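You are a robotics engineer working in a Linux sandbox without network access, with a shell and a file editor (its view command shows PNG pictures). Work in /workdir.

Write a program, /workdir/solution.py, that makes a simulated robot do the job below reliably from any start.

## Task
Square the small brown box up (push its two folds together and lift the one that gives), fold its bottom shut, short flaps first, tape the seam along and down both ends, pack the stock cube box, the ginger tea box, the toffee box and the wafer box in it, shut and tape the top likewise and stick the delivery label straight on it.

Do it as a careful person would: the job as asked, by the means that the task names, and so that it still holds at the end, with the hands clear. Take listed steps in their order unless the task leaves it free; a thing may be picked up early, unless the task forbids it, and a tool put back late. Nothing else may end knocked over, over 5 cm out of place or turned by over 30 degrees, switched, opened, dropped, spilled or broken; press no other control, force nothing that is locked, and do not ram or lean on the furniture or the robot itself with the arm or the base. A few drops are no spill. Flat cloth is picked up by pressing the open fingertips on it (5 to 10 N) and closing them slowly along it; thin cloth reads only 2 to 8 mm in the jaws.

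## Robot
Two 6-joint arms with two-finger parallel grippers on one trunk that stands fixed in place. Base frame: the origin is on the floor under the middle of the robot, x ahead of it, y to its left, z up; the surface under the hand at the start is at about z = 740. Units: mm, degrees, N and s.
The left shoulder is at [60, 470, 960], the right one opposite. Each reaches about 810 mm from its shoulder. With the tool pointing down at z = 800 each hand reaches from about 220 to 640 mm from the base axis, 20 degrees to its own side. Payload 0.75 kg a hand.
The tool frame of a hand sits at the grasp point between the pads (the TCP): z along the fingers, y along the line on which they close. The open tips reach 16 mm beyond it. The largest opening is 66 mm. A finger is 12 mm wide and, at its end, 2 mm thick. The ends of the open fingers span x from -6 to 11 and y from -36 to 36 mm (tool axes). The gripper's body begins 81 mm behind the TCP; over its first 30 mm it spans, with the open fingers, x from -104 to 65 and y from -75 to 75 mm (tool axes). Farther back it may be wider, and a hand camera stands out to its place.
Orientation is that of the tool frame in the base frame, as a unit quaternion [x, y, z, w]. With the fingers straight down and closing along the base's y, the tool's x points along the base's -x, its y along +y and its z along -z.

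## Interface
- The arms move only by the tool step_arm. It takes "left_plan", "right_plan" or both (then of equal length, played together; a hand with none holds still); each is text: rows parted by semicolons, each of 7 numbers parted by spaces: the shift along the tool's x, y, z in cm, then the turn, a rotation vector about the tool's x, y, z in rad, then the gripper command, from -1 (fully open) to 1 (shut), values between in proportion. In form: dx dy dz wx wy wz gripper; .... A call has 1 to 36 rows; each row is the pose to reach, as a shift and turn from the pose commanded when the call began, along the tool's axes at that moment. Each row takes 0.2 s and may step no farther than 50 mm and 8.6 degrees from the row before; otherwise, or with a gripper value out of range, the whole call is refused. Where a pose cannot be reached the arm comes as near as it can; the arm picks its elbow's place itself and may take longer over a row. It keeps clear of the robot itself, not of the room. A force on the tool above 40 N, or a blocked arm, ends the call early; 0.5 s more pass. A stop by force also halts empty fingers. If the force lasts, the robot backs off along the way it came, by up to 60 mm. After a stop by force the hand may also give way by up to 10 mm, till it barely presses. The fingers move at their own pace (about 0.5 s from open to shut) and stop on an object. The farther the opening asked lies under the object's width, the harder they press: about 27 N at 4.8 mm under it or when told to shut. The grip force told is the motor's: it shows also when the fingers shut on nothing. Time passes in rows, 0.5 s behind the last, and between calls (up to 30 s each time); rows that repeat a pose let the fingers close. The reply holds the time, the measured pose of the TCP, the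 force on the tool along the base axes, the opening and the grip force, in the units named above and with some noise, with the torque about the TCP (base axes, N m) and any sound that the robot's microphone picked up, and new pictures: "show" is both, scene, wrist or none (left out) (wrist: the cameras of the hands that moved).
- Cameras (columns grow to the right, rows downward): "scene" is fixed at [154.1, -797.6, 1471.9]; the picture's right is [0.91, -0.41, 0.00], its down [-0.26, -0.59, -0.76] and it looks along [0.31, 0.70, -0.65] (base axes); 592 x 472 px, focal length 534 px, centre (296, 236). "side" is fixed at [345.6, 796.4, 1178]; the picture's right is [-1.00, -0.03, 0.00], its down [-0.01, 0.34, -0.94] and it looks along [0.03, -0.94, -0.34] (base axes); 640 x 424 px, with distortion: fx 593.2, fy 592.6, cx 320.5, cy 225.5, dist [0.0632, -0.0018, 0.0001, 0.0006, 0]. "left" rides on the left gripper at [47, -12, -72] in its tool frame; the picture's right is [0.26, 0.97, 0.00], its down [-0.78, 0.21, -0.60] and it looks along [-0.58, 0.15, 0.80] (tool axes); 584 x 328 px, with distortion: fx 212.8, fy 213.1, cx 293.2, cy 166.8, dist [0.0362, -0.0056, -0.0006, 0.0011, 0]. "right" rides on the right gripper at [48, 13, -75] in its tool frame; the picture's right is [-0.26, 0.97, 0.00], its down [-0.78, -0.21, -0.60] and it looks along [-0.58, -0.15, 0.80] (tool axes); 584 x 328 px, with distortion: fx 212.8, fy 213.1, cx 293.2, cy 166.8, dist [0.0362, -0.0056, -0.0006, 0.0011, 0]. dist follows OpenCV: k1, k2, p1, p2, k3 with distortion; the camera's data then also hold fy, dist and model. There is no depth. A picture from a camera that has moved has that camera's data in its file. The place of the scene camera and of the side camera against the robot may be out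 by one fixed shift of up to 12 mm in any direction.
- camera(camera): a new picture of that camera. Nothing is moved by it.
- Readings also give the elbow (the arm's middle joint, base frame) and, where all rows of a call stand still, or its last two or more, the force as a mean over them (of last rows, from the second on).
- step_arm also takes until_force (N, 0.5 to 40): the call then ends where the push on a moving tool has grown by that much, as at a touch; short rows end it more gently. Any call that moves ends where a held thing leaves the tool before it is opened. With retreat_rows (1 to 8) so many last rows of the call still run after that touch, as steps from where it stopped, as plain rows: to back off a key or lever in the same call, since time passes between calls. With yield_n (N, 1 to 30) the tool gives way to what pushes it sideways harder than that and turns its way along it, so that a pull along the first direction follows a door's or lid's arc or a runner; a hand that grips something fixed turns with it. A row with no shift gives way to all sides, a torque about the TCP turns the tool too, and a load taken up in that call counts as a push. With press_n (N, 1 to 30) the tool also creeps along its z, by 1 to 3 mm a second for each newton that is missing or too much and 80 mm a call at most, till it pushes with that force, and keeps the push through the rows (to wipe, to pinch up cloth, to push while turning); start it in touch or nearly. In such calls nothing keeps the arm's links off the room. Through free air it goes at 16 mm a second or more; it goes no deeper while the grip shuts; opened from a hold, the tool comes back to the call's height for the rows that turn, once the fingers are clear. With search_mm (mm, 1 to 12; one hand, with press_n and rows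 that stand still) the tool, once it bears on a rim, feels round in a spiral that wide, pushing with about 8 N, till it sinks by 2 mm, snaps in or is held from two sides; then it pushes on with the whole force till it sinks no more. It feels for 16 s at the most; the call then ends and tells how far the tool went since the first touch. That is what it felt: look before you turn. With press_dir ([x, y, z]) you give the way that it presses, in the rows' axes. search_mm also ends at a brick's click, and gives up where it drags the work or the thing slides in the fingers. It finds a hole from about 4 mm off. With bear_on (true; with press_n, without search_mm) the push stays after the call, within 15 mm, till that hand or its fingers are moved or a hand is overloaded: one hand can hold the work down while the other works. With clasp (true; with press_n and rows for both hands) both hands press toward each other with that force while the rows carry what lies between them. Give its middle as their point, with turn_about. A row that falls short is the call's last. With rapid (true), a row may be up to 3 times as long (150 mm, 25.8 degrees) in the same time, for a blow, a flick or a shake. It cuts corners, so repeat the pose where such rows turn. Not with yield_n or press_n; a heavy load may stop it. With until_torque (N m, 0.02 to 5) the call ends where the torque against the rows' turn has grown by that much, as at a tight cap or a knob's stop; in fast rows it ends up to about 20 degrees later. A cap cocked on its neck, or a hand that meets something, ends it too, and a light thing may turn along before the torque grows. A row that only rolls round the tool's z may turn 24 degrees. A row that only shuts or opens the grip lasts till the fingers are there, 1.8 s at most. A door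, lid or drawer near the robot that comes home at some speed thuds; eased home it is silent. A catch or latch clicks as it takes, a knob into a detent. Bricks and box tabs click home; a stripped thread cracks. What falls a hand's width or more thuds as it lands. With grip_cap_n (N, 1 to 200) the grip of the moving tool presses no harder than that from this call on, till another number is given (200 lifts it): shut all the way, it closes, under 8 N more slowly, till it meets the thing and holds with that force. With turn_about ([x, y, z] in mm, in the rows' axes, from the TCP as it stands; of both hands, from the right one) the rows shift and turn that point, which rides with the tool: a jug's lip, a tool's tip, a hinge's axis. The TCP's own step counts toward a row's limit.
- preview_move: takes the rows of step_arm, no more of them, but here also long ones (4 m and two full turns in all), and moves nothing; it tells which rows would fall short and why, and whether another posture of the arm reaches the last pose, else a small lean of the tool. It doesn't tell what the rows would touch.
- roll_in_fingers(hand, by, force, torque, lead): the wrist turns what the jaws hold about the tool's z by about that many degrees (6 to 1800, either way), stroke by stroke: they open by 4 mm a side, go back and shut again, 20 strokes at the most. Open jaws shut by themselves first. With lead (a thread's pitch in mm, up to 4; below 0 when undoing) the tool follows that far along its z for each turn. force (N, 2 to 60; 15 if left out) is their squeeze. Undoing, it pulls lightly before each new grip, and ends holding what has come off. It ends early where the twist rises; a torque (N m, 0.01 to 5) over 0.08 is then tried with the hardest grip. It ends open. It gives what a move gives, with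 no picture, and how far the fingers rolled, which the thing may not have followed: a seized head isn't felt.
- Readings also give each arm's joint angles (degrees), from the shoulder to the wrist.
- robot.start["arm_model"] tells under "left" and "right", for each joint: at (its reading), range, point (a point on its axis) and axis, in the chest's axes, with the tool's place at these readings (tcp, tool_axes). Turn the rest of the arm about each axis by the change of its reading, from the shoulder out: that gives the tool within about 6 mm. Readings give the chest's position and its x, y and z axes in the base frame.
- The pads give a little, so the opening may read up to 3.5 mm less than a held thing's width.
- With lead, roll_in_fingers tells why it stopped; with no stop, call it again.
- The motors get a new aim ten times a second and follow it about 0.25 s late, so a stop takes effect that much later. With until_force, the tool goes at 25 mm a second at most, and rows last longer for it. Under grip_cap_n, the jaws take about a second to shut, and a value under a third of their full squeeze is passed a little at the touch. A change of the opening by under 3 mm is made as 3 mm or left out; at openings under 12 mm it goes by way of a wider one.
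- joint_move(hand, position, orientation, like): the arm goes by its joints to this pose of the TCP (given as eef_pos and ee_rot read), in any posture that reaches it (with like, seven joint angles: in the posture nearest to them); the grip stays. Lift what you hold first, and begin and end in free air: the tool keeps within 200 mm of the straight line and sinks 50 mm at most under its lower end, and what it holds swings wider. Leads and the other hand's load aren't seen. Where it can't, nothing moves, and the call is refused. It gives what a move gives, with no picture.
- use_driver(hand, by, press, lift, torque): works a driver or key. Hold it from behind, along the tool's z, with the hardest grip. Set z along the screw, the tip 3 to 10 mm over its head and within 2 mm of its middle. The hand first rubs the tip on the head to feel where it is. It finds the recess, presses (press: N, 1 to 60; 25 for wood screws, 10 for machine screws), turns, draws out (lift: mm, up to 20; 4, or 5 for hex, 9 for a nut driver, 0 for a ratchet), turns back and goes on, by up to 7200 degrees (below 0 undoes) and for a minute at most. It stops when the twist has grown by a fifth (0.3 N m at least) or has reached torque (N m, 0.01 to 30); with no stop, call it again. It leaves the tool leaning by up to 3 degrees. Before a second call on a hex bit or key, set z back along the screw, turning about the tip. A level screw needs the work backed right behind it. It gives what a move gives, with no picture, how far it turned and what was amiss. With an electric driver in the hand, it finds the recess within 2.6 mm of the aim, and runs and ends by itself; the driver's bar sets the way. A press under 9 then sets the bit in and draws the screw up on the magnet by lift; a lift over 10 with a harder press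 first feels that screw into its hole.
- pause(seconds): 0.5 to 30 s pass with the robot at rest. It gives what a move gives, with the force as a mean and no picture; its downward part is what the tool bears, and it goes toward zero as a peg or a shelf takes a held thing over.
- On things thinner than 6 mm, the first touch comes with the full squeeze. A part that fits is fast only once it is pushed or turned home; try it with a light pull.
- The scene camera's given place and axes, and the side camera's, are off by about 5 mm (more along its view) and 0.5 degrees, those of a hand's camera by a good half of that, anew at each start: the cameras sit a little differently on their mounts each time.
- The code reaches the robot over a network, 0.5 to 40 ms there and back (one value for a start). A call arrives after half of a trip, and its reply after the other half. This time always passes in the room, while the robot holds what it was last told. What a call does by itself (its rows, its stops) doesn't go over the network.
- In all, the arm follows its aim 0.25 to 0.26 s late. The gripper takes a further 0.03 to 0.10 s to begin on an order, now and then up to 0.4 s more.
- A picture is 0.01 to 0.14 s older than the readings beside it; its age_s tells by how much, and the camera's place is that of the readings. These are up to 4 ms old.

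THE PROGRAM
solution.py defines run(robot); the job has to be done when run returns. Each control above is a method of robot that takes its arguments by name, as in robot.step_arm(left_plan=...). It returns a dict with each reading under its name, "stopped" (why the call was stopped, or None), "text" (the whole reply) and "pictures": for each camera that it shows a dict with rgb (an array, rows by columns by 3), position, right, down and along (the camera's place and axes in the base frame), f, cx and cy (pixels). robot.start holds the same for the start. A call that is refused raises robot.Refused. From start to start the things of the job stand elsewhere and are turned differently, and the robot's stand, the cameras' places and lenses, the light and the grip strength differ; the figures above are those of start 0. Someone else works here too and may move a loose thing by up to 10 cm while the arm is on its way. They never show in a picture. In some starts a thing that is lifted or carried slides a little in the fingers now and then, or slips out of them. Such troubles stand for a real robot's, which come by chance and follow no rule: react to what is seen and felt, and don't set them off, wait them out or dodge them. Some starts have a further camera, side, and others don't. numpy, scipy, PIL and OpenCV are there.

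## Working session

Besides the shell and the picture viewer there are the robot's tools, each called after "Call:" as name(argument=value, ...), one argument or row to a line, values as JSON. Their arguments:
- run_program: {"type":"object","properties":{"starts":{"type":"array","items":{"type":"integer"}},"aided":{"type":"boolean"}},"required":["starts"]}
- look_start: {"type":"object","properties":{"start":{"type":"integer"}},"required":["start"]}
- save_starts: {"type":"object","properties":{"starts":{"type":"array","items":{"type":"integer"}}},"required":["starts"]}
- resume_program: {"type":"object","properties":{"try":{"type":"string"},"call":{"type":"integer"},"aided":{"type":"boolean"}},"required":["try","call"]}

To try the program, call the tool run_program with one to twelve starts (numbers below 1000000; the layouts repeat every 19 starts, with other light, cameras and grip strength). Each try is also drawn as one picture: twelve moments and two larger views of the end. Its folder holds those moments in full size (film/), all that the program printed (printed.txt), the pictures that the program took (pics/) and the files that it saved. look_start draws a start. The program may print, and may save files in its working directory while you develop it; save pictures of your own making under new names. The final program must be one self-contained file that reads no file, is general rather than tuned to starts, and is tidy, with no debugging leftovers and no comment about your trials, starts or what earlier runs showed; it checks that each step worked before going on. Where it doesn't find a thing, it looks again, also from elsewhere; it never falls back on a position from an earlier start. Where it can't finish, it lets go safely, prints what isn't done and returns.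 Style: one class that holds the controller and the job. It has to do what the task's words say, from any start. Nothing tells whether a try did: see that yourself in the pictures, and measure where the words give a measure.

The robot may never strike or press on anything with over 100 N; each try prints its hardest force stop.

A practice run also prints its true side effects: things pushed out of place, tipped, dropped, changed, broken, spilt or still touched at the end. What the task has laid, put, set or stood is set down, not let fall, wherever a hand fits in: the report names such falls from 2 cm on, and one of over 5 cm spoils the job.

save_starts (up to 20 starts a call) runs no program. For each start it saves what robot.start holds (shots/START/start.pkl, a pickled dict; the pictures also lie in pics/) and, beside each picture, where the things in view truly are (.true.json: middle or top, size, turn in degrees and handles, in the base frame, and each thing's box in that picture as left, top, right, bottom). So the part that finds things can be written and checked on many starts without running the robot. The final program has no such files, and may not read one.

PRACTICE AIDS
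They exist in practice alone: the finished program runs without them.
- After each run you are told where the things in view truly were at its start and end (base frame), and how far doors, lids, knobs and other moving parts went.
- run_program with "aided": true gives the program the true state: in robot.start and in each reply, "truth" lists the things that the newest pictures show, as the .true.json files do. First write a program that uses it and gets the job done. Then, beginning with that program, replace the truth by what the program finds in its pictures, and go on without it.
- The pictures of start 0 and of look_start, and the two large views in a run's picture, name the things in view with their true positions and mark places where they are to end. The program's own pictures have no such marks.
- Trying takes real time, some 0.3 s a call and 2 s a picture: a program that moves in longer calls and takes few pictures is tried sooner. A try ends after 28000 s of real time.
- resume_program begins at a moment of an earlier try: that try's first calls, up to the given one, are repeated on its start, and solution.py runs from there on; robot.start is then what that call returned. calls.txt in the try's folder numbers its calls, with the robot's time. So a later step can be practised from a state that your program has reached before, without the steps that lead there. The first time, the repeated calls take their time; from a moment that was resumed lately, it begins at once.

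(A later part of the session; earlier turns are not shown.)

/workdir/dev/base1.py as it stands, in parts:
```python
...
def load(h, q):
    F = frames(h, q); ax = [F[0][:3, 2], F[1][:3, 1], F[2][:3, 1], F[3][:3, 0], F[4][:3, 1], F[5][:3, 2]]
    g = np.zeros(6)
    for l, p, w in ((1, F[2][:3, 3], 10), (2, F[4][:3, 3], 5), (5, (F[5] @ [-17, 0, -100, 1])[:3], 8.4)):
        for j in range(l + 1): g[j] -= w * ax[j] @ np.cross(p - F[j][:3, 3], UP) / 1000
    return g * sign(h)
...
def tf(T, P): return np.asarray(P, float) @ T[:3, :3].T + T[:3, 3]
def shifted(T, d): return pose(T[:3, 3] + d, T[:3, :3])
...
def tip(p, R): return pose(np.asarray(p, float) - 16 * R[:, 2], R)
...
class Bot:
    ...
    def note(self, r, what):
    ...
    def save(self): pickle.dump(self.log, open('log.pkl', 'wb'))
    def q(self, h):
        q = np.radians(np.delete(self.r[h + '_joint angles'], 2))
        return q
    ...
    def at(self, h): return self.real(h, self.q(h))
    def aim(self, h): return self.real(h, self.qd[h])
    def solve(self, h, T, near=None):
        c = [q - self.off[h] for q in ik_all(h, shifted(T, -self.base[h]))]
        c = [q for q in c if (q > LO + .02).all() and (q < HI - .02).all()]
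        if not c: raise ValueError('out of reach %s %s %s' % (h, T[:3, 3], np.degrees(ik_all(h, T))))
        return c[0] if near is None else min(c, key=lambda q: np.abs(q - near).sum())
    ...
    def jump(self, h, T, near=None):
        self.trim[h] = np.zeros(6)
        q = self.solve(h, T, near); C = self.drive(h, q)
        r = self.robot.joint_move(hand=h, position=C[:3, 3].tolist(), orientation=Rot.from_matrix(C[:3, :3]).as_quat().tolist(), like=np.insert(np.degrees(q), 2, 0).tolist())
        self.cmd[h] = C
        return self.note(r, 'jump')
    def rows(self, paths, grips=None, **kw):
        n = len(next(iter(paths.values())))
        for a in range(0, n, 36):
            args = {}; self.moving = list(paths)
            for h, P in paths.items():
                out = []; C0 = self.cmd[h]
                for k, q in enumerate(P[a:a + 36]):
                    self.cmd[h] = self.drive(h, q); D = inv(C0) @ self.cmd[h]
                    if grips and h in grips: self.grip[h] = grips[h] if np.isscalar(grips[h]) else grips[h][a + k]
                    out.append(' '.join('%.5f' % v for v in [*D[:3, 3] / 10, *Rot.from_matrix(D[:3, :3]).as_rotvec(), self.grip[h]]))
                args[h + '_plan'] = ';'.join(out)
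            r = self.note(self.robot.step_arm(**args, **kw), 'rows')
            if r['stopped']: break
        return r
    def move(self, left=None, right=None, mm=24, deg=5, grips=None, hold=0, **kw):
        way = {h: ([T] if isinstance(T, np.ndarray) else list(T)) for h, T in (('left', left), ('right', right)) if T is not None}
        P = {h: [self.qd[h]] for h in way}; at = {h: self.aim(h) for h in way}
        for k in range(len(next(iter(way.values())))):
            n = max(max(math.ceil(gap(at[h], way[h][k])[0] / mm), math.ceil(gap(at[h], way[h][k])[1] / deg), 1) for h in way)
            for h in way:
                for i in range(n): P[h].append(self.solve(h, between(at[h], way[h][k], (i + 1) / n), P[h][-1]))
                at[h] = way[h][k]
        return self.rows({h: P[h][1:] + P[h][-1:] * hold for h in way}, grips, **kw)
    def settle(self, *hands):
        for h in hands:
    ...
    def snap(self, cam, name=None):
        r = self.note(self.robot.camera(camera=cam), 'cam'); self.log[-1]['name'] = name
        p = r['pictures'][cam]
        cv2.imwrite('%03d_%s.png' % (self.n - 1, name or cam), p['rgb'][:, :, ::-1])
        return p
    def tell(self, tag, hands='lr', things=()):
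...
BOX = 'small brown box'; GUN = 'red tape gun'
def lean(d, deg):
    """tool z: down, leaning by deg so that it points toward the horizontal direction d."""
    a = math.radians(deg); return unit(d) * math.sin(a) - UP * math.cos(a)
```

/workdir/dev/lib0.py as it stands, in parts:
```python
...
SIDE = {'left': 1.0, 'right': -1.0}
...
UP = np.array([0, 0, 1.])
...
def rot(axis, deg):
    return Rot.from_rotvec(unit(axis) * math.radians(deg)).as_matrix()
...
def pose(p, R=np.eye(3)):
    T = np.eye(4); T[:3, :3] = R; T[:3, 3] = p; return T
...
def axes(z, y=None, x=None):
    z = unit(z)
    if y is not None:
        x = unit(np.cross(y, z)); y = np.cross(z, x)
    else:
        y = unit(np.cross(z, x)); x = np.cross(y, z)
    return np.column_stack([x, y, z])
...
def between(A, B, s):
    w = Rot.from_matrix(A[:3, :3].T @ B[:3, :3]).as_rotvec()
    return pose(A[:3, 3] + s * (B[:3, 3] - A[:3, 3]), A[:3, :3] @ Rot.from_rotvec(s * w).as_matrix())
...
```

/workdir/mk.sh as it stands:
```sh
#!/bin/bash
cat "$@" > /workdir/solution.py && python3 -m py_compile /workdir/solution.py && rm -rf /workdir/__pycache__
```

```bash
cd /workdir && cat > exp/e5.py <<'E'
def run(robot):
    b = Bot(robot, 14, ('007_start14', 18))
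    B = pose([390, 35, 740], rot(UP, -90)); X, Y = B[:3, 0], B[:3, 1]
    try:
        L = lambda x, z, t: tip(tf(B, [x, 0, z]), axes(lean(X, t), x=-X - UP))
        R = lambda x, z, t: tip(tf(B, [x, 0, z]), axes(lean(-X, t), x=X - UP))
        for a in (40, 50, 60, 70, 80, 90):
            s, c = math.sin(math.radians(a)), math.cos(math.radians(a))
            b.move(L(3, 3, 22 + (a - 30) / 4), R(217 + 143 * c, 143 * s, 10 + (a - 30) / 2), mm=6); b.tell('arc %d' % a, things=[BOX])
        def off(x):
            T = b.aim('right'); b.move(None, shifted(T, X * x)); b.tell('off', '')
            for k in (2, 8): b.note(robot.pause(seconds=k), 'pause'); b.tell('wait', '')
            b.move(None, T)
        off(60)
        for a in (100, 110):
            s, c = math.sin(math.radians(a)), math.cos(math.radians(a))
            b.move(L(3, 3, 42), R(217 + 140 * c, 140 * s, 45), mm=6); b.tell('arc %d' % a, things=[BOX])
            off(60)
        b.snap('scene')
    finally: b.save()
E
./mk.sh dev/lib0.py dev/base1.py exp/e5.py
```

```text
(no output)
```

Call:
resume_program(
  try="007_start14",
  call=18,
  aided=true,
)

```text
start 14: the program ran to its end; ended at 77 s after 21 calls; force stops 1, the hardest at 42 N; side effects: order carton left is still touched; picture: runs/008_start14/film.png
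truly, at the start (base frame, mm): small brown box middle [390.0, -75.0, 742.0], turned -90.0 degrees; stock cube box middle [315.0, 94.0, 755.0], turned -118.0 degrees; small brown box inside top [345.0, -75.0, 818.0], turned -90.0 degrees; ginger tea box middle [398.0, 232.0, 760.0], turned 8.0 degrees; toffee box middle [455.0, 147.0, 756.0], turned -86.0 degrees; wafer box middle [436.0, 321.0, 759.0], turned 7.0 degrees; delivery label middle [545.0, 180.0, 815.0], turned -90.0 degrees; label feeder middle [571.0, 180.0, 777.0], turned -90.0 degrees; small brown box left bottom flap middle [305.0, -40.0, 748.0], turned to 0.0 degrees (shut 90.0, open 0.0); small brown box front bottom flap middle [301.0, -75.0, 742.0], turned to 0.0 degrees (shut 90.0, open 0.0); small brown box left wall middle [390.0, -40.0, 748.0], turned to 2.0 degrees (shut 90.0, open 0.0); small brown box back bottom flap middle [301.0, -225.0, 751.0], turned to 0.0 degrees (shut 90.0, open 0.0); small brown box back wall middle [390.0, -225.0, 751.0], turned to 178.0 degrees (shut 90.0, open 0.0); small brown box right bottom flap middle [305.0, -260.0, 744.0], turned to -0.0 degrees (shut 90.0, open 0.0); small brown box left top flap middle [475.0, -40.0, 748.0], turned to 0.0 degrees (shut 90.0, open 0.0); small brown box front top flap middle [479.0, -75.0, 742.0], turned to 0.0 degrees (shut 90.0, open 0.0)
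truly, at the end (base frame, mm): small brown box middle [398.0, -81.0, 742.0], turned -89.0 degrees; stock cube box middle [315.0, 94.0, 755.0], turned -118.0 degrees; small brown box inside top [353.0, -82.0, 818.0], turned -89.0 degrees; ginger tea box middle [398.0, 232.0, 760.0], turned 8.0 degrees; toffee box middle [455.0, 147.0, 756.0], turned -86.0 degrees; wafer box middle [436.0, 321.0, 759.0], turned 7.0 degrees; delivery label middle [545.0, 180.0, 815.0], turned -90.0 degrees; small brown box left wall middle [397.0, -32.0, 787.0], turned to 34.0 degrees (shut 90.0, open 0.0); small brown box back wall middle [401.0, -205.0, 829.0], turned to 146.0 degrees (shut 90.0, open 0.0); small brown box left bottom flap middle [312.0, -34.0, 787.0], turned to 0.0 degrees (shut 90.0, open 0.0); small brown box left top flap middle [482.0, -30.0, 787.0], turned to 0.0 degrees (shut 90.0, open 0.0); small brown box back bottom flap middle [312.0, -207.0, 829.0], turned to 0.0 degrees (shut 90.0, open 0.0); small brown box back top flap middle [489.0, -203.0, 829.0], turned to 0.0 degrees (shut 90.0, open 0.0); small brown box front bottom flap middle [309.0, -83.0, 742.0], turned to 0.2 degrees (shut 90.0, open 0.0); small brown box front top flap middle [487.0, -79.0, 742.0], turned to 0.1 degrees (shut 90.0, open 0.0); small brown box right wall middle [402.0, -254.0, 784.0], turned to 34.0 degrees (shut 90.0, open 0.0)
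truly, parts that move: small brown box left bottom flap turns from 90 (shut) to 0 (open) degrees: 0 at the start, 0 to 0 on the way, 0 at the end; small brown box front bottom flap turns from 90 (shut) to 0 (open) degrees: 0 at the start, 0 to 0.2 on the way, 0.2 at the end; small brown box left wall turns from 90 (shut) to 0 (open) degrees: 2 at the start, 2 to 90.8 on the way, 34 at the end; small brown box back bottom flap turns from 90 (shut) to 0 (open) degrees: 0 at the start, 0 to 0 on the way, 0 at the end; small brown box back wall turns from 90 (shut) to 0 (open) degrees: 178 at the start, 89.2 to 178 on the way, 146 at the end; small brown box right bottom flap turns from 90 (shut) to 0 (open) degrees: -0 at the start, -0 to -0 on the way, -0 at the end; small brown box left top flap turns from 90 (shut) to 0 (open) degrees: 0 at the start, 0 to 0 on the way, 0 at the end; small brown box front top flap turns from 90 (shut) to 0 (open) degrees: 0 at the start, 0 to 0.1 on the way, 0.1 at the end
19 arc 40 t=26 | L [393 44 759] e[3.2 5.2 1.3] F[3 2 4] w65.9 | R [ 396 -309 850] e[ 5.8 -13.8 2.8] F[ -1 -15 7] w65.9 | lw 37 | small [391 -77 742] y-90 t0 []
20 arc 50 t=28 | L [394 46 758] e[3.8 6.3 0.9] F[2 7 6] w65.9 | R [ 396 -291 870] e[ 6.4 -11.6 5.6] F[ -3 -13 8] w65.9 | lw 49 | small [392 -76 743] y-90 t1 []
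21 arc 60 t=29 | L [395 46 759] e[4.5 6.4 1.6] F[ 0 11 6] w65.9 | R [ 398 -266 890] e[ 7.7 -5.7 11.2] F[ 2 -9 12] w65.9 | lw 61 | small [392 -76 743] y-90 t1 []
22 arc 70 t=30 | L [395 47 758] e[5. 6.1 1.6] F[2 9 0] w65.9 | R [ 395 -241 901] e[ 5.2 -2.3 12.6] F[-5 -7 14] w65.9 | lw 73 | small [393 -77 744] y-90 t1 []
23 arc 80 t=32 | L [396 47 759] e[6. 6.1 2.5] F[1 8 3] w65.9 | R [ 396 -220 906] e[ 5.8 -3.5 11.9] F[ -8 -12 17] w65.9 | lw 82 | small [393 -77 744] y-91 t1 []
24 arc 90 t=33 | L [406 54 759] e[15.9 12.3 3.6] F[ 1 17 -1] w65.9 | R [ 398 -204 906] e[ 8.3 -12.1 11.2] F[ -8 -23 20] w65.9 | lw 87 | small [399 -76 743] y-92 t1 []
25 off t=34 | lw 70
26 wait t=37 | lw 70
27 wait t=45 | lw 70
  > 29 stopped in row 4 (right hand): the force on the tool passed its limit at 42 N (the readings are from after the stop); the commanded pose is now the measured one
29 arc 100 t=48 | L [407 57 758] e[0. 0. 0.] F[0 1 6] w65.9 | R [ 400 -196 907] e[0. 0. 0.] F[-4 -4 6] w65.9 | lw 90 | small [403 -76 743] y-93 t1 []
30 off t=49 | lw 35
31 wait t=52 | lw 35
32 wait t=60 | lw 35
34 arc 110 t=64 | L [393 40 762] e[ 2.7 -2.6 6.8] F[ 2 -2 1] w65.9 | R [ 392 -145 891] e[2.4 0.9 8.6] F[-2 -3 1] w65.9 | fbf 0 ftf 0 lw 34 | small [398 -81 742] y-89 t0 []
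35 off t=65 | fbf 0 lw 34
36 wait t=67 | fbf 0 lw 34
37 wait t=76 | fbf 0 lw 34
```

```bash
cd /workdir && cat > exp/e5.py <<'E'
def run(robot):
    b = Bot(robot, 14, ('007_start14', 18))
    B = pose([392, 33, 740], rot(UP, -90)); X, Y = B[:3, 0], B[:3, 1]
    def wait(*ks):
        for k in ks: b.note(robot.pause(seconds=k), 'pause'); b.tell('wait', '')
    try:
        L = lambda x, z, t: tip(tf(B, [x, 0, z]), axes(lean(X, t), x=-X - UP))
        R = lambda x, z, t: tip(tf(B, [x, 0, z]), axes(lean(-X, t), x=X - UP))
        for a in (45, 60, 75, 90):
            s, c = math.sin(math.radians(a)), math.cos(math.radians(a))
            b.move(L(-3, 3, 22 + (a - 30) / 4), R(216 + 147 * c, 143 * s, 10 + (a - 30) / 4), mm=6); b.tell('arc %d' % a, things=[BOX])
        wait(30)
        T = b.aim('right')
        for x in (15, 30, 45):
            b.move(None, shifted(T, X * x - UP * x / 5), mm=5); b.tell('off', 'r')
        b.move(None, shifted(T, -UP * 2), mm=5); b.tell('on')
        b.move([L(-30, 30, 37), L(-60, 220, 37)], grips={'left': 1}); b.snap('scene'); b.tell('left off')
        def F(a, r=55):
            s, c = math.sin(math.radians(a)), math.cos(math.radians(a))
            p = np.array([80, -50, 153.5]) + r * np.array([0, -c, -s]) + 7 * np.array([0, -s, c])
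            z = lean(X + .9 * Y, 35 + max(a, 0) * .25)
            return tip(tf(B, p), axes(z, y=-UP))
        b.move(F(-50))
        for a, hold in ((30, 0), (60, 0), (90, 0), (90, 30), (110, 0), (130, 0)):
            b.move([F(k) for k in range(-10, a + 1, 10)]); b.tell('fold %d' % a, 'l')
            if hold: wait(hold)
            b.move([F(k) for k in range(a, -11, -10)]); b.tell('free', ''); wait(5)
        wait(30)
        b.snap('scene')
    finally: b.save()
E
./mk.sh dev/lib0.py dev/base1.py exp/e5.py
```

```text
(no output)
```

Call:
resume_program(
  try="007_start14",
  call=18,
  aided=true,
)

```text
start 14: the program ran to its end; ended at 204 s after 33 calls; force stops 0; side effects: order carton right is still touched; picture: runs/009_start14/film.png
truly, at the start (base frame, mm): small brown box middle [390.0, -75.0, 742.0], turned -90.0 degrees; stock cube box middle [315.0, 94.0, 755.0], turned -118.0 degrees; small brown box inside top [345.0, -75.0, 818.0], turned -90.0 degrees; ginger tea box middle [398.0, 232.0, 760.0], turned 8.0 degrees; toffee box middle [455.0, 147.0, 756.0], turned -86.0 degrees; wafer box middle [436.0, 321.0, 759.0], turned 7.0 degrees; delivery label middle [545.0, 180.0, 815.0], turned -90.0 degrees; label feeder middle [571.0, 180.0, 777.0], turned -90.0 degrees; small brown box left bottom flap middle [305.0, -40.0, 748.0], turned to 0.0 degrees (shut 90.0, open 0.0); small brown box front bottom flap middle [301.0, -75.0, 742.0], turned to 0.0 degrees (shut 90.0, open 0.0); small brown box left wall middle [390.0, -40.0, 748.0], turned to 2.0 degrees (shut 90.0, open 0.0); small brown box back bottom flap middle [301.0, -225.0, 751.0], turned to 0.0 degrees (shut 90.0, open 0.0); small brown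 box back wall middle [390.0, -225.0, 751.0], turned to 178.0 degrees (shut 90.0, open 0.0); small brown box right bottom flap middle [305.0, -260.0, 744.0], turned to -0.0 degrees (shut 90.0, open 0.0); small brown box left top flap middle [475.0, -40.0, 748.0], turned to 0.0 degrees (shut 90.0, open 0.0); small brown box front top flap middle [479.0, -75.0, 742.0], turned to 0.0 degrees (shut 90.0, open 0.0)
truly, at the end (base frame, mm): small brown box middle [427.0, -62.0, 742.0], turned -102.0 degrees; stock cube box middle [320.0, 116.0, 755.0], turned -105.0 degrees; small brown box inside top [384.0, -53.0, 818.0], turned -102.0 degrees; ginger tea box middle [398.0, 232.0, 760.0], turned 8.0 degrees; toffee box middle [455.0, 147.0, 756.0], turned -86.0 degrees; wafer box middle [436.0, 321.0, 759.0], turned 7.0 degrees; delivery label middle [545.0, 180.0, 815.0], turned -90.0 degrees; small brown box right wall middle [404.0, -173.0, 819.0], turned to 88.3 degrees (shut 90.0, open 0.0); small brown box right bottom flap middle [321.0, -156.0, 818.0], turned to -0.0 degrees (shut 90.0, open 0.0); small brown box right top flap middle [487.0, -191.0, 818.0], turned to -0.0 degrees (shut 90.0, open 0.0); small brown box back bottom flap middle [341.0, -48.0, 884.0], turned to 16.9 degrees (shut 90.0, open 0.0); small brown box back wall middle [426.0, -66.0, 895.0], turned to 91.7 degrees (shut 90.0, open 0.0); small brown box back top flap middle [513.0, -84.0, 895.0], turned to 0.0 degrees (shut 90.0, open 0.0); small brown box front bottom flap middle [340.0, -44.0, 742.0], turned to 0.9 degrees (shut 90.0, open 0.0); small brown box front top flap middle [514.0, -80.0, 743.0], turned to 1.3 degrees (shut 90.0, open 0.0); small brown box left bottom flap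 middle [366.0, 63.0, 819.0], turned to 0.4 degrees (shut 90.0, open 0.0)
truly, parts that move: small brown box left bottom flap turns from 90 (shut) to 0 (open) degrees: 0 at the start, 0 to 0.4 on the way, 0.4 at the end; small brown box front bottom flap turns from 90 (shut) to 0 (open) degrees: 0 at the start, 0 to 0.9 on the way, 0.9 at the end; small brown box left wall turns from 90 (shut) to 0 (open) degrees: 2 at the start, 2 to 91.8 on the way, 87.8 at the end; small brown box back bottom flap turns from 90 (shut) to 0 (open) degrees: 0 at the start, 0 to 37.5 on the way, 16.9 at the end; small brown box back wall turns from 90 (shut) to 0 (open) degrees: 178 at the start, 88.2 to 178 on the way, 91.7 at the end; small brown box right bottom flap turns from 90 (shut) to 0 (open) degrees: -0 at the start, -0 to -0 on the way, -0 at the end; small brown box left top flap turns from 90 (shut) to 0 (open) degrees: 0 at the start, 0 to 0 on the way, 0 at the end; small brown box front top flap turns from 90 (shut) to 0 (open) degrees: 0 at the start, 0 to 1.4 on the way, 1.3 at the end
14] w65.9 | lw 75 | small [393 -75 744] y-90 t1 []
22 arc 90 t=33 | L [402 54 759] e[10.1 8. 3. ] F[ 1 12 -1] w65.9 | R [ 399 -201 909] e[ 7.2 -11.7 11.1] F[ -7 -18 19] w65.9 | lw 87 | small [396 -75 743] y-92 t1 []
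23 wait t=63 | lw 87
24 off t=65 | R [ 399 -203 909] e[ 6.5 1.5 14.4] F[ 6 0 11] w65.6 | lw 86
25 off t=66 | R [ 399 -219 906] e[ 6.8 1.1 14.9] F[ 4 -1 13] w65.9 | lw 80
26 off t=67 | R [ 399 -235 902] e[ 6.8 -0.3 13.9] F[ 2 -4 13] w65.9 | lw 74
27 on t=70 | L [403 54 759] e[11.3 8.7 3.3] F[ 0 14 2] w65.9 | R [ 401 -200 909] e[ 8.7 -10.2 13.5] F[-11 -21 20] w65.9 | lw 87
29 left off t=73 | L [393 102 968] e[ 1.2 -0.4 -4.9] F[-2 0 -3] w0.0 | R [ 399 -188 910] e[ 7.3 2. 14.3] F[ 0 -4 15] w65.6 | lw 91
31 fold 30 t=80 | L [283 -41 892] e[-0.7 -2.2 8.2] F[-1 3 9] w0.0 | bbf 17 fbf 0 lw 90
32 free t=82 | bbf 5 fbf 0 lw 91
33 wait t=87 | bbf 5 fbf 0 lw 91
  > 34 left hand out of reach, approached as far as the arm can: row 7 (row 7: joint 6 at its end (1 is at the shoulder); short by 3.0 mm and 1.0 degrees)
34 fold 60 t=89 | L [294 -41 878] e[-6.7 -3.5 18.4] F[-3 -1 7] w0.0 | bbf 36 fbf 0 lw 90
35 free t=92 | bbf 15 fbf 0 lw 91
36 wait t=97 | bbf 15 fbf 0 lw 91
  > 37 left hand out of reach, approached as far as the arm can: row 9 (row 9: joint 6 at its end (1 is at the shoulder); short by 9.0 mm and 3.0 degrees)
37 fold 90 t=99 | L [291 -39 873] e[-34.9 -1.7 26.4] F[-5 2 6] w0.0 | bbf 37 fbf 0 lw 91
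38 free t=102 | bbf 16 lw 91
39 wait t=108 | bbf 16 lw 91
40 fold 90 t=110 | L [288 -35 863] e[-38.2 2.1 15.6] F[-9 7 1] w0.0 | bbf 27 fbf 0 lbf 0 lw 87
41 wait t=141 | bbf 27 fbf 0 lbf 0 lw 87
42 free t=144 | bbf 16 bw 91 fbf 0 ftf 0 lbf 0 rw 88
43 wait t=149 | bbf 16 bw 91 fbf 0 ftf 0 lbf 0 rw 88
  > 44 left hand out of reach, approached as far as the arm can: row 12 (row 12: joint 6 at its end (1 is at the shoulder); short by 7.0 mm and 2.0 degrees)
44 fold 110 t=152 | L [293 -38 864] e[-51.7 -1.2 17.6] F[-8 6 0] w0.0 | bbf 22 fbf 0 lbf 0 lw 86
45 free t=155 | bbf 16 bw 91 fbf 0 ftf 1 lbf 0 rw 88
46 wait t=161 | bbf 16 bw 91 fbf 0 ftf 1 lbf 0 rw 88
  > 47 left hand out of reach, approached as far as the arm can: row 14 (row 14: joint 6 at its end (1 is at the shoulder); short by 7.0 mm and 2.0 degrees)
47 fold 130 t=164 | L [300 -36 863] e[-61.7 0. 9.6] F[-5 3 0] w0.0 | bbf 17 fbf 0 lbf 0 lw 87
48 free t=168 | bbf 16 bw 91 fbf 0 ftf 1 lbf 0 rw 88
49 wait t=174 | bbf 16 bw 91 fbf 0 ftf 1 lbf 0 rw 88
50 wait t=204 | bbf 16 bw 91 fbf 0 ftf 1 lbf 0 rw 88
```

```bash
cd /workdir && sed -n '17,20p;28,30p' runs/009_start14/calls.txt; sed -i 's/LO + .02/LO + .05/; s/HI - .02/HI - .05/' dev/base1.py; cat >> dev/base1.py <<'E'
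def box_frame(b):
    """frame at the left fold of the front wall, from the truth, box lying on its front wall"""
    t = b.truth[BOX + ' inside']; R = rot(UP, t['yaw'])
    return pose(np.r_[t['top'][:2], 740] + R @ [-110, 44.5, 0], R)
E
cat > exp/e5.py <<'E'
def run(robot):
    b = Bot(robot, 14, ('009_start14', 29))
    B = box_frame(b); X, Y = B[:3, 0], B[:3, 1]
    def wait(*ks):
        for k in ks: b.note(robot.pause(seconds=k), 'pause'); b.tell('wait', '')
    try:
        L = lambda x, z, t: tip(tf(B, [x, 0, z]), axes(lean(X, t), x=-X - UP))
        b.move([L(0, 230, 40), L(90, 180, 35), L(90, 145, 35)]); b.tell('press')
        b.move(None, [shifted(b.aim('right'), X * 20 + UP * 30), shifted(b.aim('right'), X * 110 + UP * 30)], grips={'right': 1}); b.tell('off')
        def F(a, r=60):
            B = box_frame(b); X, Y = B[:3, 0], B[:3, 1]
            s, c = math.sin(math.radians(a)), math.cos(math.radians(a))
            p = np.array([220, -46.5, 90]) + r * np.array([-s, -c, 0]) + 5 * np.array([c, -s, 0])
            z = lean(-X + (.5 + max(a, 0) / 70) * Y, 70)
            return tip(tf(B, p), axes(z, x=-UP))
        b.jump('right', shifted(F(-40), [0, 0, 60]), b.qd['right']); b.move(None, F(-20)); b.snap('scene'); b.snap('side'); print(np.degrees(b.qd['right']))
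        lo = -10
        for a, hold in ((30, 0), (60, 0), (90, 0), (90, 30), (110, 0), (130, 0), (150, 0)):
            b.move(None, [F(k) for k in range(lo, a + 1, 10)]); b.move(None, F(a)); b.tell('fold %d' % a, 'r', [BOX])
            if hold: wait(hold); b.snap('side')
            b.move(None, [F(k) for k in range(a, lo - 1, -10)]); b.tell('free', 'r')
        wait(30)
        b.snap('scene')
    finally: b.save()
E
./mk.sh dev/lib0.py dev/base1.py exp/e5.py
```

```text
17 24.9 s step_arm
18 24.9 s camera
19 26.7 s step_arm
20 28.6 s step_arm
28 72.7 s step_arm
29 72.7 s camera
30 78.5 s step_arm
```

Call:
resume_program(
  try="009_start14",
  call=29,
  aided=true,
)

```text
start 14: the program ran to its end; ended at 180 s after 31 calls; force stops 0; side effects: order carton back is still touched; picture: runs/010_start14/film.png
truly, at the start (base frame, mm): small brown box middle [390.0, -75.0, 742.0], turned -90.0 degrees; stock cube box middle [315.0, 94.0, 755.0], turned -118.0 degrees; small brown box inside top [345.0, -75.0, 818.0], turned -90.0 degrees; ginger tea box middle [398.0, 232.0, 760.0], turned 8.0 degrees; toffee box middle [455.0, 147.0, 756.0], turned -86.0 degrees; wafer box middle [436.0, 321.0, 759.0], turned 7.0 degrees; delivery label middle [545.0, 180.0, 815.0], turned -90.0 degrees; label feeder middle [571.0, 180.0, 777.0], turned -90.0 degrees; small brown box left bottom flap middle [305.0, -40.0, 748.0], turned to 0.0 degrees (shut 90.0, open 0.0); small brown box front bottom flap middle [301.0, -75.0, 742.0], turned to 0.0 degrees (shut 90.0, open 0.0); small brown box left wall middle [390.0, -40.0, 748.0], turned to 2.0 degrees (shut 90.0, open 0.0); small brown box back bottom flap middle [301.0, -225.0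, 751.0], turned to 0.0 degrees (shut 90.0, open 0.0); small brown box back wall middle [390.0, -225.0, 751.0], turned to 178.0 degrees (shut 90.0, open 0.0); small brown box right bottom flap middle [305.0, -260.0, 744.0], turned to -0.0 degrees (shut 90.0, open 0.0); small brown box left top flap middle [475.0, -40.0, 748.0], turned to 0.0 degrees (shut 90.0, open 0.0); small brown box front top flap middle [479.0, -75.0, 742.0], turned to 0.0 degrees (shut 90.0, open 0.0)
truly, at the end (base frame, mm): small brown box middle [399.0, -70.0, 742.0], turned -88.0 degrees; stock cube box middle [315.0, 94.0, 755.0], turned -118.0 degrees; small brown box inside top [355.0, -72.0, 818.0], turned -88.0 degrees; ginger tea box middle [398.0, 232.0, 760.0], turned 8.0 degrees; toffee box middle [455.0, 147.0, 756.0], turned -86.0 degrees; wafer box middle [436.0, 321.0, 759.0], turned 7.0 degrees; delivery label middle [545.0, 180.0, 815.0], turned -90.0 degrees; small brown box back wall middle [399.0, -73.0, 895.0], turned to 91.3 degrees (shut 90.0, open 0.0); small brown box back top flap middle [488.0, -70.0, 895.0], turned to 0.0 degrees (shut 90.0, open 0.0); small brown box back bottom flap middle [310.0, -77.0, 895.0], turned to 0.0 degrees (shut 90.0, open 0.0); small brown box left wall middle [395.0, 40.0, 819.0], turned to 88.7 degrees (shut 90.0, open 0.0); small brown box left top flap middle [480.0, 43.0, 819.0], turned to 0.0 degrees (shut 90.0, open 0.0); small brown box left bottom flap middle [310.0, 37.0, 819.0], turned to 0.0 degrees (shut 90.0, open 0.0); small brown box right wall middle [403.0, -184.0, 819.0], turned to 88.7 degrees (shut 90.0, open 0.0); small brown box right bottom flap middle [318.0, -181.0, 819.0], turned to 9.0 degrees (shut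 90.0, open 0.0); small brown box right top flap middle [488.0, -181.0, 818.0], turned to -0.0 degrees (shut 90.0, open 0.0)
truly, parts that move: small brown box left bottom flap turns from 90 (shut) to 0 (open) degrees: 0 at the start, 0 to 0 on the way, 0 at the end; small brown box front bottom flap turns from 90 (shut) to 0 (open) degrees: 0 at the start, 0 to 0.6 on the way, 0.5 at the end; small brown box left wall turns from 90 (shut) to 0 (open) degrees: 2 at the start, 2 to 91 on the way, 88.7 at the end; small brown box back bottom flap turns from 90 (shut) to 0 (open) degrees: 0 at the start, 0 to 0 on the way, 0 at the end; small brown box back wall turns from 90 (shut) to 0 (open) degrees: 178 at the start, 89 to 178 on the way, 91.3 at the end; small brown box right bottom flap turns from 90 (shut) to 0 (open) degrees: -0 at the start, -0 to 23.7 on the way, 9 at the end; small brown box left top flap turns from 90 (shut) to 0 (open) degrees: 0 at the start, 0 to 0 on the way, 0 at the end; small brown box front top flap turns from 90 (shut) to 0 (open) degrees: 0 at the start, 0 to 0 on the way, 0 at the end
e arm can: row 8 (row 8: joint 4, 6 at its end (1 is at the shoulder); short by 10.0 mm and 4.0 degrees)
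40 fold 60 t=88 | R [ 298 -182 860] e[-14.8 -35.4 25. ] F[-1 -6 -4] w0.0 | fbf 0 lw 90 rbf 19 | small [402 -73 742] y-87 t0 []
41 free t=91 | R [ 299 -249 873] e[ 0.6 -32.1 37.5] F[-3 0 3] w0.0 | lw 90 rbf 7
  > 42 right hand out of reach, approached as far as the arm can: row 11 (row 11: joint 4, 6 at its end (1 is at the shoulder); short by 9.0 mm and 3.0 degrees)
43 fold 90 t=94 | R [ 298 -178 866] e[-41.9 -45.7 30.9] F[-6 -5 0] w0.0 | fbf 0 lw 90 rbf 23 | small [401 -72 742] y-87 t0 []
44 free t=98 | R [ 285 -268 873] e[-12. -51.8 37.5] F[-3 0 2] w0.0 | lw 89 rbf 9
  > 45 right hand out of reach, approached as far as the arm can: row 13 (row 13: joint 4, 6 at its end (1 is at the shoulder); short by 7.0 mm and 2.0 degrees)
46 fold 90 t=102 | R [ 291 -180 868] e[-46.6 -49.3 33. ] F[-3 -5 1] w0.0 | fbf 0 lw 89 rbf 19 | small [400 -72 742] y-88 t0 []
47 wait t=132 | fbf 0 lw 89 rbf 19
49 free t=135 | R [ 278 -271 870] e[-15.5 -57.4 34.9] F[-3 0 4] w0.0 | lw 89 rbf 9
  > 50 right hand out of reach, approached as far as the arm can: row 8 (row 8: joint 6 at its end (1 is at the shoulder); short by 6.0 mm and 2.0 degrees)
51 fold 110 t=138 | R [ 264 -222 874] e[-93.7 -91.4 38.4] F[ 2 0 -5] w0.0 | lw 89 rbf 9 | small [400 -71 742] y-88 t0 []
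52 free t=142 | R [ 265 -328 875] e[ -28.1 -115.3 39.9] F[-2 0 1] w0.0 | lw 89 rbf 9
  > 53 right hand out of reach, approached as far as the arm can: row 9 (row 9: joint 6 at its end (1 is at the shoulder); short by 4.0 mm and 1.0 degrees)
54 fold 130 t=145 | R [ 234 -274 879] e[-142.3 -135.6 43.7] F[ 1 0 -5] w0.0 | lw 89 rbf 9 | small [400 -71 742] y-88 t0 []
  > 55 right hand out of reach, approached as far as the arm can: row 5 (row 5: the arm would meet the robot's body; short by 14.0 mm and 2.0 degrees)
55 free t=147 | R [ 213 -295 890] e[-80.3 -82.4 54.6] F[ 2 0 -4] w0.0 | lw 89 rbf 9
  > 56 right hand out of reach, approached as far as the arm can: row 4 (row 4: the arm would meet the robot's body; short by 3.0 mm and 2.0 degrees)
57 fold 150 t=149 | R [ 204 -281 896] e[-187.7 -129.2 60.9] F[ 2 -1 -5] w0.0 | lw 89 rbf 9 | small [400 -71 742] y-88 t0 []
  > 58 right hand out of reach, approached as far as the arm can: row 2 (row 2: the arm would meet the robot's body; short by 11.0 mm and 1.0 degrees)
58 free t=150 | R [ 203 -280 897] e[-90.4 -67.4 61.5] F[ 1 0 -6] w0.0 | lw 89 rbf 9
59 wait t=180 | lw 88 rbf 9
```

```bash
cd /workdir && python3 - <<'E'
s=open('dev/base1.py').read()
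s=s.replace("""                for i in range(n): P[h].append(self.solve(h, between(at[h], way[h][k], (i + 1) / n), P[h][-1]))
""","""                for i in range(n):
                    P[h].append(self.solve(h, between(at[h], way[h][k], (i + 1) / n), P[h][-1]))
                    if np.abs(P[h][-1] - P[h][-2]).max() > .45: raise ValueError('flip %s %s %s' % (h, np.degrees(P[h][-2]), np.degrees(P[h][-1])))
""")
s=s.replace("""            if r['stopped']: break
""","""            if 'out of reach' in r['text']: raise ValueError('fell short')
            if r['stopped']: break
""")
open('dev/base1.py','w').write(s)
E
cat > tools/dry.py <<'E'
import sys,pickle,numpy as np,os
ns={};exec(open('/workdir/solution.py').read(),ns);B=ns['Bot'];SIDE=ns['SIDE']
class R:
    class Refused(Exception):pass
    start=pickle.load(open('/workdir/shots/%s/start.pkl'%(sys.argv[1] if len(sys.argv)>1 else 14),'rb'))
    def rep(s,**k):
        r=dict(s.b.r);r['text']='clock';r['stopped']=None;r.pop('truth',None)
        for h in SIDE: r[h+'_joint angles']=np.insert(np.degrees(s.b.qd[h]),2,0)
        return r
    step_arm=joint_move=pause=rep
r=R();init=B.__init__
def i2(s,*a,**k): r.b=s;init(s,*a,**k)
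B.__init__=i2;B.snap=lambda *a,**k:None;B.save=lambda s:None
last=[None]
def tell(s,tag,hands='lr',things=()):
    t=' '.join('%s %s wz %d'%(h[0],np.degrees(s.qd[h]).round().astype(int),ns['frames'](h,s.qd[h])[4][2,3]) for h in SIDE if h[0] in hands)
    if t and t!=last[0]: print(tag,' '.join(t.split()))
    last[0]=t
B.tell=tell
try: ns['run'](r)
except ValueError as e: print('ERR',e)
E
sed -i "s/\[0, 0, 60\]), b.qd\['right'\])/[0, 0, 60]), np.zeros(6))/" exp/e5.py; ./mk.sh dev/lib0.py dev/base1.py exp/e5.py; python3 tools/dry.py
```

```text
press l [ 50 39 69 32 48 -57] wz 1062 r [ 31 13 110 29 46 -76] wz 1076
off l [ 50 39 69 32 48 -57] wz 1062 r [ 15 3 117 29 55 -89] wz 1106
[ 31.9  26.9 159.8 -29.9 -77.8  -1.5]
fold 30 r [ 63 26 154 16 -72 2] wz 902
free r [ 36 27 159 -26 -77 -1] wz 902
fold 60 r [ 70 27 145 36 -65 -3] wz 903
free r [ 36 27 159 -26 -77 -1] wz 902
fold 90 r [ 69 29 138 44 -62 -8] wz 903
free r [ 36 27 159 -26 -77 -1] wz 902
fold 90 r [ 69 29 138 44 -62 -8] wz 903
free r [ 36 27 159 -26 -77 -1] wz 902
fold 110 r [ 67 29 135 47 -61 -10] wz 903
free r [ 36 27 159 -26 -77 -1] wz 902
fold 130 r [ 64 30 133 47 -60 -11] wz 903
free r [ 36 27 159 -26 -77 -1] wz 902
fold 150 r [ 61 30 134 47 -60 -10] wz 903
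free r [ 36 27 159 -26 -77 -1] wz 902
```

Call:
resume_program(
  try="009_start14",
  call=29,
  aided=true,
)

```text
start 14: the program ran to its end; ended at 193 s after 31 calls; force stops 0; side effects: order carton back is still touched; picture: runs/011_start14/film.png
truly, at the start (base frame, mm): small brown box middle [390.0, -75.0, 742.0], turned -90.0 degrees; stock cube box middle [315.0, 94.0, 755.0], turned -118.0 degrees; small brown box inside top [345.0, -75.0, 818.0], turned -90.0 degrees; ginger tea box middle [398.0, 232.0, 760.0], turned 8.0 degrees; toffee box middle [455.0, 147.0, 756.0], turned -86.0 degrees; wafer box middle [436.0, 321.0, 759.0], turned 7.0 degrees; delivery label middle [545.0, 180.0, 815.0], turned -90.0 degrees; label feeder middle [571.0, 180.0, 777.0], turned -90.0 degrees; small brown box left bottom flap middle [305.0, -40.0, 748.0], turned to 0.0 degrees (shut 90.0, open 0.0); small brown box front bottom flap middle [301.0, -75.0, 742.0], turned to 0.0 degrees (shut 90.0, open 0.0); small brown box left wall middle [390.0, -40.0, 748.0], turned to 2.0 degrees (shut 90.0, open 0.0); small brown box back bottom flap middle [301.0, -225.0, 751.0], turned to 0.0 degrees (shut 90.0, open 0.0); small brown box back wall middle [390.0, -225.0, 751.0], turned to 178.0 degrees (shut 90.0, open 0.0); small brown box right bottom flap middle [305.0, -260.0, 744.0], turned to -0.0 degrees (shut 90.0, open 0.0); small brown box left top flap middle [475.0, -40.0, 748.0], turned to 0.0 degrees (shut 90.0, open 0.0); small brown box front top flap middle [479.0, -75.0, 742.0], turned to 0.0 degrees (shut 90.0, open 0.0)
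truly, at the end (base frame, mm): small brown box middle [415.0, -60.0, 742.0], turned -64.0 degrees; small brown box inside top [375.0, -80.0, 818.0], turned -64.0 degrees; ginger tea box middle [398.0, 232.0, 760.0], turned 8.0 degrees; wafer box middle [436.0, 321.0, 759.0], turned 7.0 degrees; delivery label middle [545.0, 180.0, 815.0], turned -90.0 degrees; small brown box back wall middle [418.0, -66.0, 895.0], turned to 92.6 degrees (shut 90.0, open 0.0); small brown box back bottom flap middle [339.0, -105.0, 894.0], turned to 1.6 degrees (shut 90.0, open 0.0); small brown box back top flap middle [498.0, -27.0, 895.0], turned to 0.0 degrees (shut 90.0, open 0.0); small brown box right bottom flap middle [409.0, -149.0, 820.0], turned to 93.1 degrees (shut 90.0, open 0.0); small brown box left wall middle [367.0, 37.0, 819.0], turned to 87.4 degrees (shut 90.0, open 0.0); small brown box left bottom flap middle [291.0, 0.0, 819.0], turned to 0.0 degrees (shut 90.0, open 0.0); small brown box front bottom flap middle [336.0, -99.0, 742.0], turned to 0.5 degrees (shut 90.0, open 0.0); small brown box left top flap middle [444.0, 75.0, 819.0], turned to 0.0 degrees (shut 90.0, open 0.0); small brown box right wall middle [466.0, -163.0, 819.0], turned to 87.4 degrees (shut 90.0, open 0.0); small brown box right top flap middle [543.0, -126.0, 818.0], turned to -0.0 degrees (shut 90.0, open 0.0); small brown box front top flap middle [495.0, -21.0, 742.0], turned to 0.0 degrees (shut 90.0, open 0.0)
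truly, parts that move: small brown box left bottom flap turns from 90 (shut) to 0 (open) degrees: 0 at the start, 0 to 0 on the way, 0 at the end; small brown box front bottom flap turns from 90 (shut) to 0 (open) degrees: 0 at the start, 0 to 0.6 on the way, 0.5 at the end; small brown box left wall turns from 90 (shut) to 0 (open) degrees: 2 at the start, 2 to 91 on the way, 87.4 at the end; small brown box back bottom flap turns from 90 (shut) to 0 (open) degrees: 0 at the start, 0 to 1.6 on the way, 1.6 at the end; small brown box back wall turns from 90 (shut) to 0 (open) degrees: 178 at the start, 89 to 178 on the way, 92.6 at the end; small brown box right bottom flap turns from 90 (shut) to 0 (open) degrees: -0 at the start, -0 to 94.4 on the way, 93.1 at the end; small brown box left top flap turns from 90 (shut) to 0 (open) degrees: 0 at the start, 0 to 0 on the way, 0 at the end; small brown box front top flap turns from 90 (shut) to 0 (open) degrees: 0 at the start, 0 to 0 on the way, 0 at the end
30 press t=75 | L [397 -46 915] e[ 2. -2.1 17.3] F[-1 4 17] w0.0 | R [ 401 -190 909] e[ 8.6 -0.5 13.9] F[ -2 -12 24] w65.9 | fbf 0 lw 90
31 off t=77 | L [401 -45 915] e[ 6.3 -1.2 16.5] F[ 4 -2 10] w0.0 | R [ 389 -299 923] e[-0.8 1.1 -2.8] F[ 4 1 -1] w0.0 | fbf 0 lw 90
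[ 31.9  26.9 159.8 -29.9 -77.8  -1.5]
37 fold 30 t=84 | R [ 282 -169 833] e[ 0.7 -2.8 -3. ] F[-2 -6 -4] w0.0 | fbf 0 lw 90 rbf 25 | small [403 -73 742] y-87 t0 []
38 free t=86 | R [ 279 -209 833] e[-1.3 0.5 -2.6] F[2 2 0] w0.0 | fbf 0 lw 90 rbf 9
40 fold 60 t=89 | R [ 299 -142 835] e[-1.2 -1.4 -0.1] F[-2 -4 2] w0.0 | fbf 0 lw 90 rbf 50 | small [402 -73 742] y-87 t0 []
41 free t=92 | R [ 280 -209 834] e[-0.9 0.7 -1.2] F[1 2 1] w0.0 | fbf 0 lw 90 rbf 23
43 fold 90 t=96 | R [ 327 -129 835] e[-1.8 0. -0.7] F[-4 -3 2] w0.0 | fbf 0 lw 90 rbf 76 | small [402 -73 742] y-87 t0 []
44 free t=99 | R [ 281 -209 834] e[ 0.3 0.3 -1.5] F[2 2 1] w0.0 | fbf 0 lw 90 rbf 38
46 fold 90 t=103 | R [ 327 -128 837] e[-1.9 0.6 1. ] F[-4 -4 3] w0.0 | fbf 0 lw 90 rbf 76 | small [402 -72 742] y-87 t0 []
47 wait t=133 | fbf 0 lw 90 rbf 76
49 free t=137 | R [ 280 -209 835] e[-0.5 1.1 -0.1] F[2 2 1] w0.0 | fbf 0 lw 89 rbf 43
51 fold 110 t=141 | R [ 346 -130 835] e[-3.5 0.1 -0.5] F[-6 -4 2] w0.0 | bbf 0 fbf 0 lw 89 rbf 88 | small [405 -71 742] y-85 t0 []
52 free t=145 | R [ 305 -217 837] e[0. 1.2 1.2] F[ 1 1 -2] w0.0 | bbf 1 fbf 0 lw 88 rbf 48
54 fold 130 t=149 | R [ 381 -138 834] e[-3.5 0.8 -1.8] F[-8 -3 1] w0.0 | bbf 1 fbf 0 lw 87 rbf 93 | small [418 -58 742] y-72 t0 []
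55 free t=153 | R [ 306 -219 837] e[ 0.8 -0.7 1.2] F[ 2 1 -3] w0.0 | bbf 1 fbf 0 lw 87 rbf 93
57 fold 150 t=158 | R [ 398 -153 833] e[-2.6 -0.8 -2.3] F[-6 -3 3] w0.0 | bbf 1 fbf 0 lw 87 rbf 94 | small [418 -58 742] y-64 t0 []
58 free t=163 | R [ 305 -217 837] e[-0.7 1.3 1.4] F[ 2 0 -2] w0.0 | bbf 1 fbf 0 lw 87 rbf 94
59 wait t=193 | bbf 1 fbf 0 lw 87 rbf 93
```

```bash
cd /workdir && cat > exp/e6.py <<'E'
def run(robot):
    b = Bot(robot, 14, ('011_start14', 55))
    B = box_frame(b); X, Y = B[:3, 0], B[:3, 1]
    def wait(*ks):
        for k in ks: b.note(robot.pause(seconds=k), 'pause')
    try:
        T = b.aim('left')
        b.snap('right'); b.snap('scene')
        b.move(shifted(T, UP * 50), mm=4); b.tell('lift', 'l'); wait(10); b.tell('w', ''); b.snap('right')
        b.move(shifted(T, UP * 3), mm=4); b.tell('press', 'l')
        for x in (4, 8, 12): b.move(shifted(T, UP * 3 - X * x), mm=4); b.tell('square', 'l')
        def F(a, r=60):
            B = box_frame(b); X, Y = B[:3, 0], B[:3, 1]
            s, c = math.sin(math.radians(a)), math.cos(math.radians(a))
            p = np.array([220, -46.5, 90]) + r * np.array([-s, -c, 0]) + 5 * np.array([c, -s, 0])
            z = lean(-X + (.5 + max(a, 0) / 70) * Y, 70)
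            return tip(tf(B, p), axes(z, x=-UP))
        lo = 20
        for a, hold in ((90, 0), (90, 0), (90, 0), (90, 1), (90, 4), (90, 8)):
            b.move(None, [F(k) for k in range(lo, a + 1, 10)]); wait(*[30] * hold); b.tell('fold %d' % hold, 'r')
            b.move(None, [F(k) for k in range(a, lo - 1, -10)]); b.tell('free', '')
        wait(30); b.tell('w', '')
    finally: b.save()
E
./mk.sh dev/lib0.py dev/base1.py exp/e6.py; python3 tools/dry.py | tail -3
```

```text
fold 1 r [ 62 28 139 30 -61 -4] wz 903
fold 4 r [ 62 28 139 30 -61 -4] wz 903
fold 8 r [ 62 28 139 30 -61 -4] wz 903
```

Call:
resume_program(
  try="011_start14",
  call=55,
  aided=true,
)

```text
start 14: the program ran to its end; ended at 627 s after 35 calls; force stops 0; side effects: order carton back is still touched; picture: runs/012_start14/film.png
truly, at the start (base frame, mm): small brown box middle [390.0, -75.0, 742.0], turned -90.0 degrees; stock cube box middle [315.0, 94.0, 755.0], turned -118.0 degrees; small brown box inside top [345.0, -75.0, 818.0], turned -90.0 degrees; ginger tea box middle [398.0, 232.0, 760.0], turned 8.0 degrees; toffee box middle [455.0, 147.0, 756.0], turned -86.0 degrees; wafer box middle [436.0, 321.0, 759.0], turned 7.0 degrees; delivery label middle [545.0, 180.0, 815.0], turned -90.0 degrees; label feeder middle [571.0, 180.0, 777.0], turned -90.0 degrees; small brown box left bottom flap middle [305.0, -40.0, 748.0], turned to 0.0 degrees (shut 90.0, open 0.0); small brown box front bottom flap middle [301.0, -75.0, 742.0], turned to 0.0 degrees (shut 90.0, open 0.0); small brown box left wall middle [390.0, -40.0, 748.0], turned to 2.0 degrees (shut 90.0, open 0.0); small brown box back bottom flap middle [301.0, -225.0, 751.0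], turned to 0.0 degrees (shut 90.0, open 0.0); small brown box back wall middle [390.0, -225.0, 751.0], turned to 178.0 degrees (shut 90.0, open 0.0); small brown box right bottom flap middle [305.0, -260.0, 744.0], turned to -0.0 degrees (shut 90.0, open 0.0); small brown box left top flap middle [475.0, -40.0, 748.0], turned to 0.0 degrees (shut 90.0, open 0.0); small brown box front top flap middle [479.0, -75.0, 742.0], turned to 0.0 degrees (shut 90.0, open 0.0)
truly, at the end (base frame, mm): small brown box middle [425.0, -41.0, 742.0], turned -62.0 degrees; small brown box inside top [386.0, -62.0, 818.0], turned -62.0 degrees; ginger tea box middle [398.0, 232.0, 760.0], turned 8.0 degrees; wafer box middle [436.0, 321.0, 759.0], turned 7.0 degrees; delivery label middle [545.0, 180.0, 815.0], turned -90.0 degrees; small brown box back wall middle [429.0, -48.0, 895.0], turned to 93.1 degrees (shut 90.0, open 0.0); small brown box right bottom flap middle [404.0, -149.0, 820.0], turned to 53.8 degrees (shut 90.0, open 0.0); small brown box back bottom flap middle [350.0, -90.0, 896.0], turned to -0.9 degrees (shut 90.0, open 0.0); small brown box back top flap middle [507.0, -6.0, 895.0], turned to 0.1 degrees (shut 90.0, open 0.0); small brown box left wall middle [373.0, 54.0, 819.0], turned to 86.9 degrees (shut 90.0, open 0.0); small brown box right wall middle [480.0, -143.0, 819.0], turned to 86.9 degrees (shut 90.0, open 0.0); small brown box front bottom flap middle [347.0, -83.0, 742.0], turned to 0.9 degrees (shut 90.0, open 0.0); small brown box left bottom flap middle [299.0, 13.0, 819.0], turned to 0.0 degrees (shut 90.0, open 0.0); small brown box left top flap middle [448.0, 94.0, 819.0], turned to 0.6 degrees (shut 90.0, open 0.0); small brown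 box right top flap middle [555.0, -102.0, 818.0], turned to -0.0 degrees (shut 90.0, open 0.0); small brown box front top flap middle [503.0, 1.0, 742.0], turned to 0.3 degrees (shut 90.0, open 0.0)
truly, parts that move: small brown box left bottom flap turns from 90 (shut) to 0 (open) degrees: 0 at the start, 0 to 0 on the way, 0 at the end; small brown box front bottom flap turns from 90 (shut) to 0 (open) degrees: 0 at the start, 0 to 1.1 on the way, 0.9 at the end; small brown box left wall turns from 90 (shut) to 0 (open) degrees: 2 at the start, 2 to 91 on the way, 86.9 at the end; small brown box back bottom flap turns from 90 (shut) to 0 (open) degrees: 0 at the start, -3.9 to 1.6 on the way, -0.9 at the end; small brown box back wall turns from 90 (shut) to 0 (open) degrees: 178 at the start, 89 to 178 on the way, 93.1 at the end; small brown box right bottom flap turns from 90 (shut) to 0 (open) degrees: -0 at the start, -0 to 93.6 on the way, 53.8 at the end; small brown box left top flap turns from 90 (shut) to 0 (open) degrees: 0 at the start, 0 to 0.6 on the way, 0.6 at the end; small brown box front top flap turns from 90 (shut) to 0 (open) degrees: 0 at the start, 0 to 0.4 on the way, 0.3 at the end
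58 lift t=157 | L [395 -44 943] e[-0.3 -0. -5.1] F[ 0 0 -3] w0.0 | bbf 0 fbf 1 ftf 0 lw 86 rbf 61
59 w t=167 | bbf 0 fbf 1 ftf 0 lw 86 rbf 61
61 press t=170 | L [395 -48 914] e[ 0.4 -4.6 13.1] F[ 2 -2 9] w0.0 | bbf -3 fbf 1 ftf 0 lw 85 rbf 61
62 square t=171 | L [394 -44 915] e[-0.3 -4.4 13.9] F[ 3 -7 6] w0.0 | bbf -1 fbf 1 ftf 0 lw 86 rbf 53
63 square t=172 | L [393 -40 915] e[-1. -4.4 14.2] F[ 4 -6 6] w0.0 | bbf -1 fbf 1 ftf 0 lw 88 rbf 53
64 square t=173 | L [392 -36 915] e[-1.9 -4.5 13.8] F[ 4 -7 6] w0.0 | bbf -1 fbf 1 ftf 0 lw 89 rbf 53
65 fold 0 t=175 | R [ 368 -134 836] e[-0.6 0.2 0.2] F[-3 -3 2] w0.0 | bbf -1 fbf 1 ftf 0 lw 89 rbf 78
66 free t=177 | bbf -1 fbf 1 ftf 0 lw 88 rbf 53
67 fold 0 t=179 | R [ 375 -130 836] e[-1.4 -0.2 0.4] F[-3 -3 2] w0.0 | bbf -1 fbf 1 ftf 0 lw 88 rbf 82
68 free t=182 | bbf 0 fbf 1 ftf 0 lw 88 rbf 53
69 fold 0 t=184 | R [ 382 -129 837] e[-1. -1. 1.1] F[-2 -3 1] w0.0 | bbf 0 fbf 1 ftf 0 lw 87 rbf 82
70 free t=186 | bbf 0 fbf 1 ftf 0 lw 87 rbf 53
72 fold 1 t=219 | R [ 384 -126 834] e[-1.8 0. -1. ] F[-3 -2 2] w0.0 | bbf 0 fbf 1 ftf 0 ltf 0 lw 87 rbf 78
73 free t=221 | bbf 0 fbf 1 ftf 0 ltf 0 lw 87 rbf 53
78 fold 4 t=345 | R [ 385 -125 834] e[-0.6 0.7 -1.6] F[-2 -2 2] w0.0 | bbf 0 fbf 1 ftf 0 ltf 0 lw 87 rbf 78
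79 free t=347 | bbf 0 fbf 1 ftf 0 ltf 0 lw 87 rbf 53
88 fold 8 t=594 | R [ 384 -125 836] e[-1.5 0.8 0.1] F[-3 -2 1] w0.0 | bbf 0 btf 0 fbf 0 ftf 0 ltf 0 lw 87 rbf 77
89 free t=596 | bbf 0 btf 0 fbf 0 ftf 0 ltf 0 lw 87 rbf 53
90 w t=627 | bbf 0 btf 0 fbf 0 ftf 0 ltf 0 lw 86 rbf 53
```

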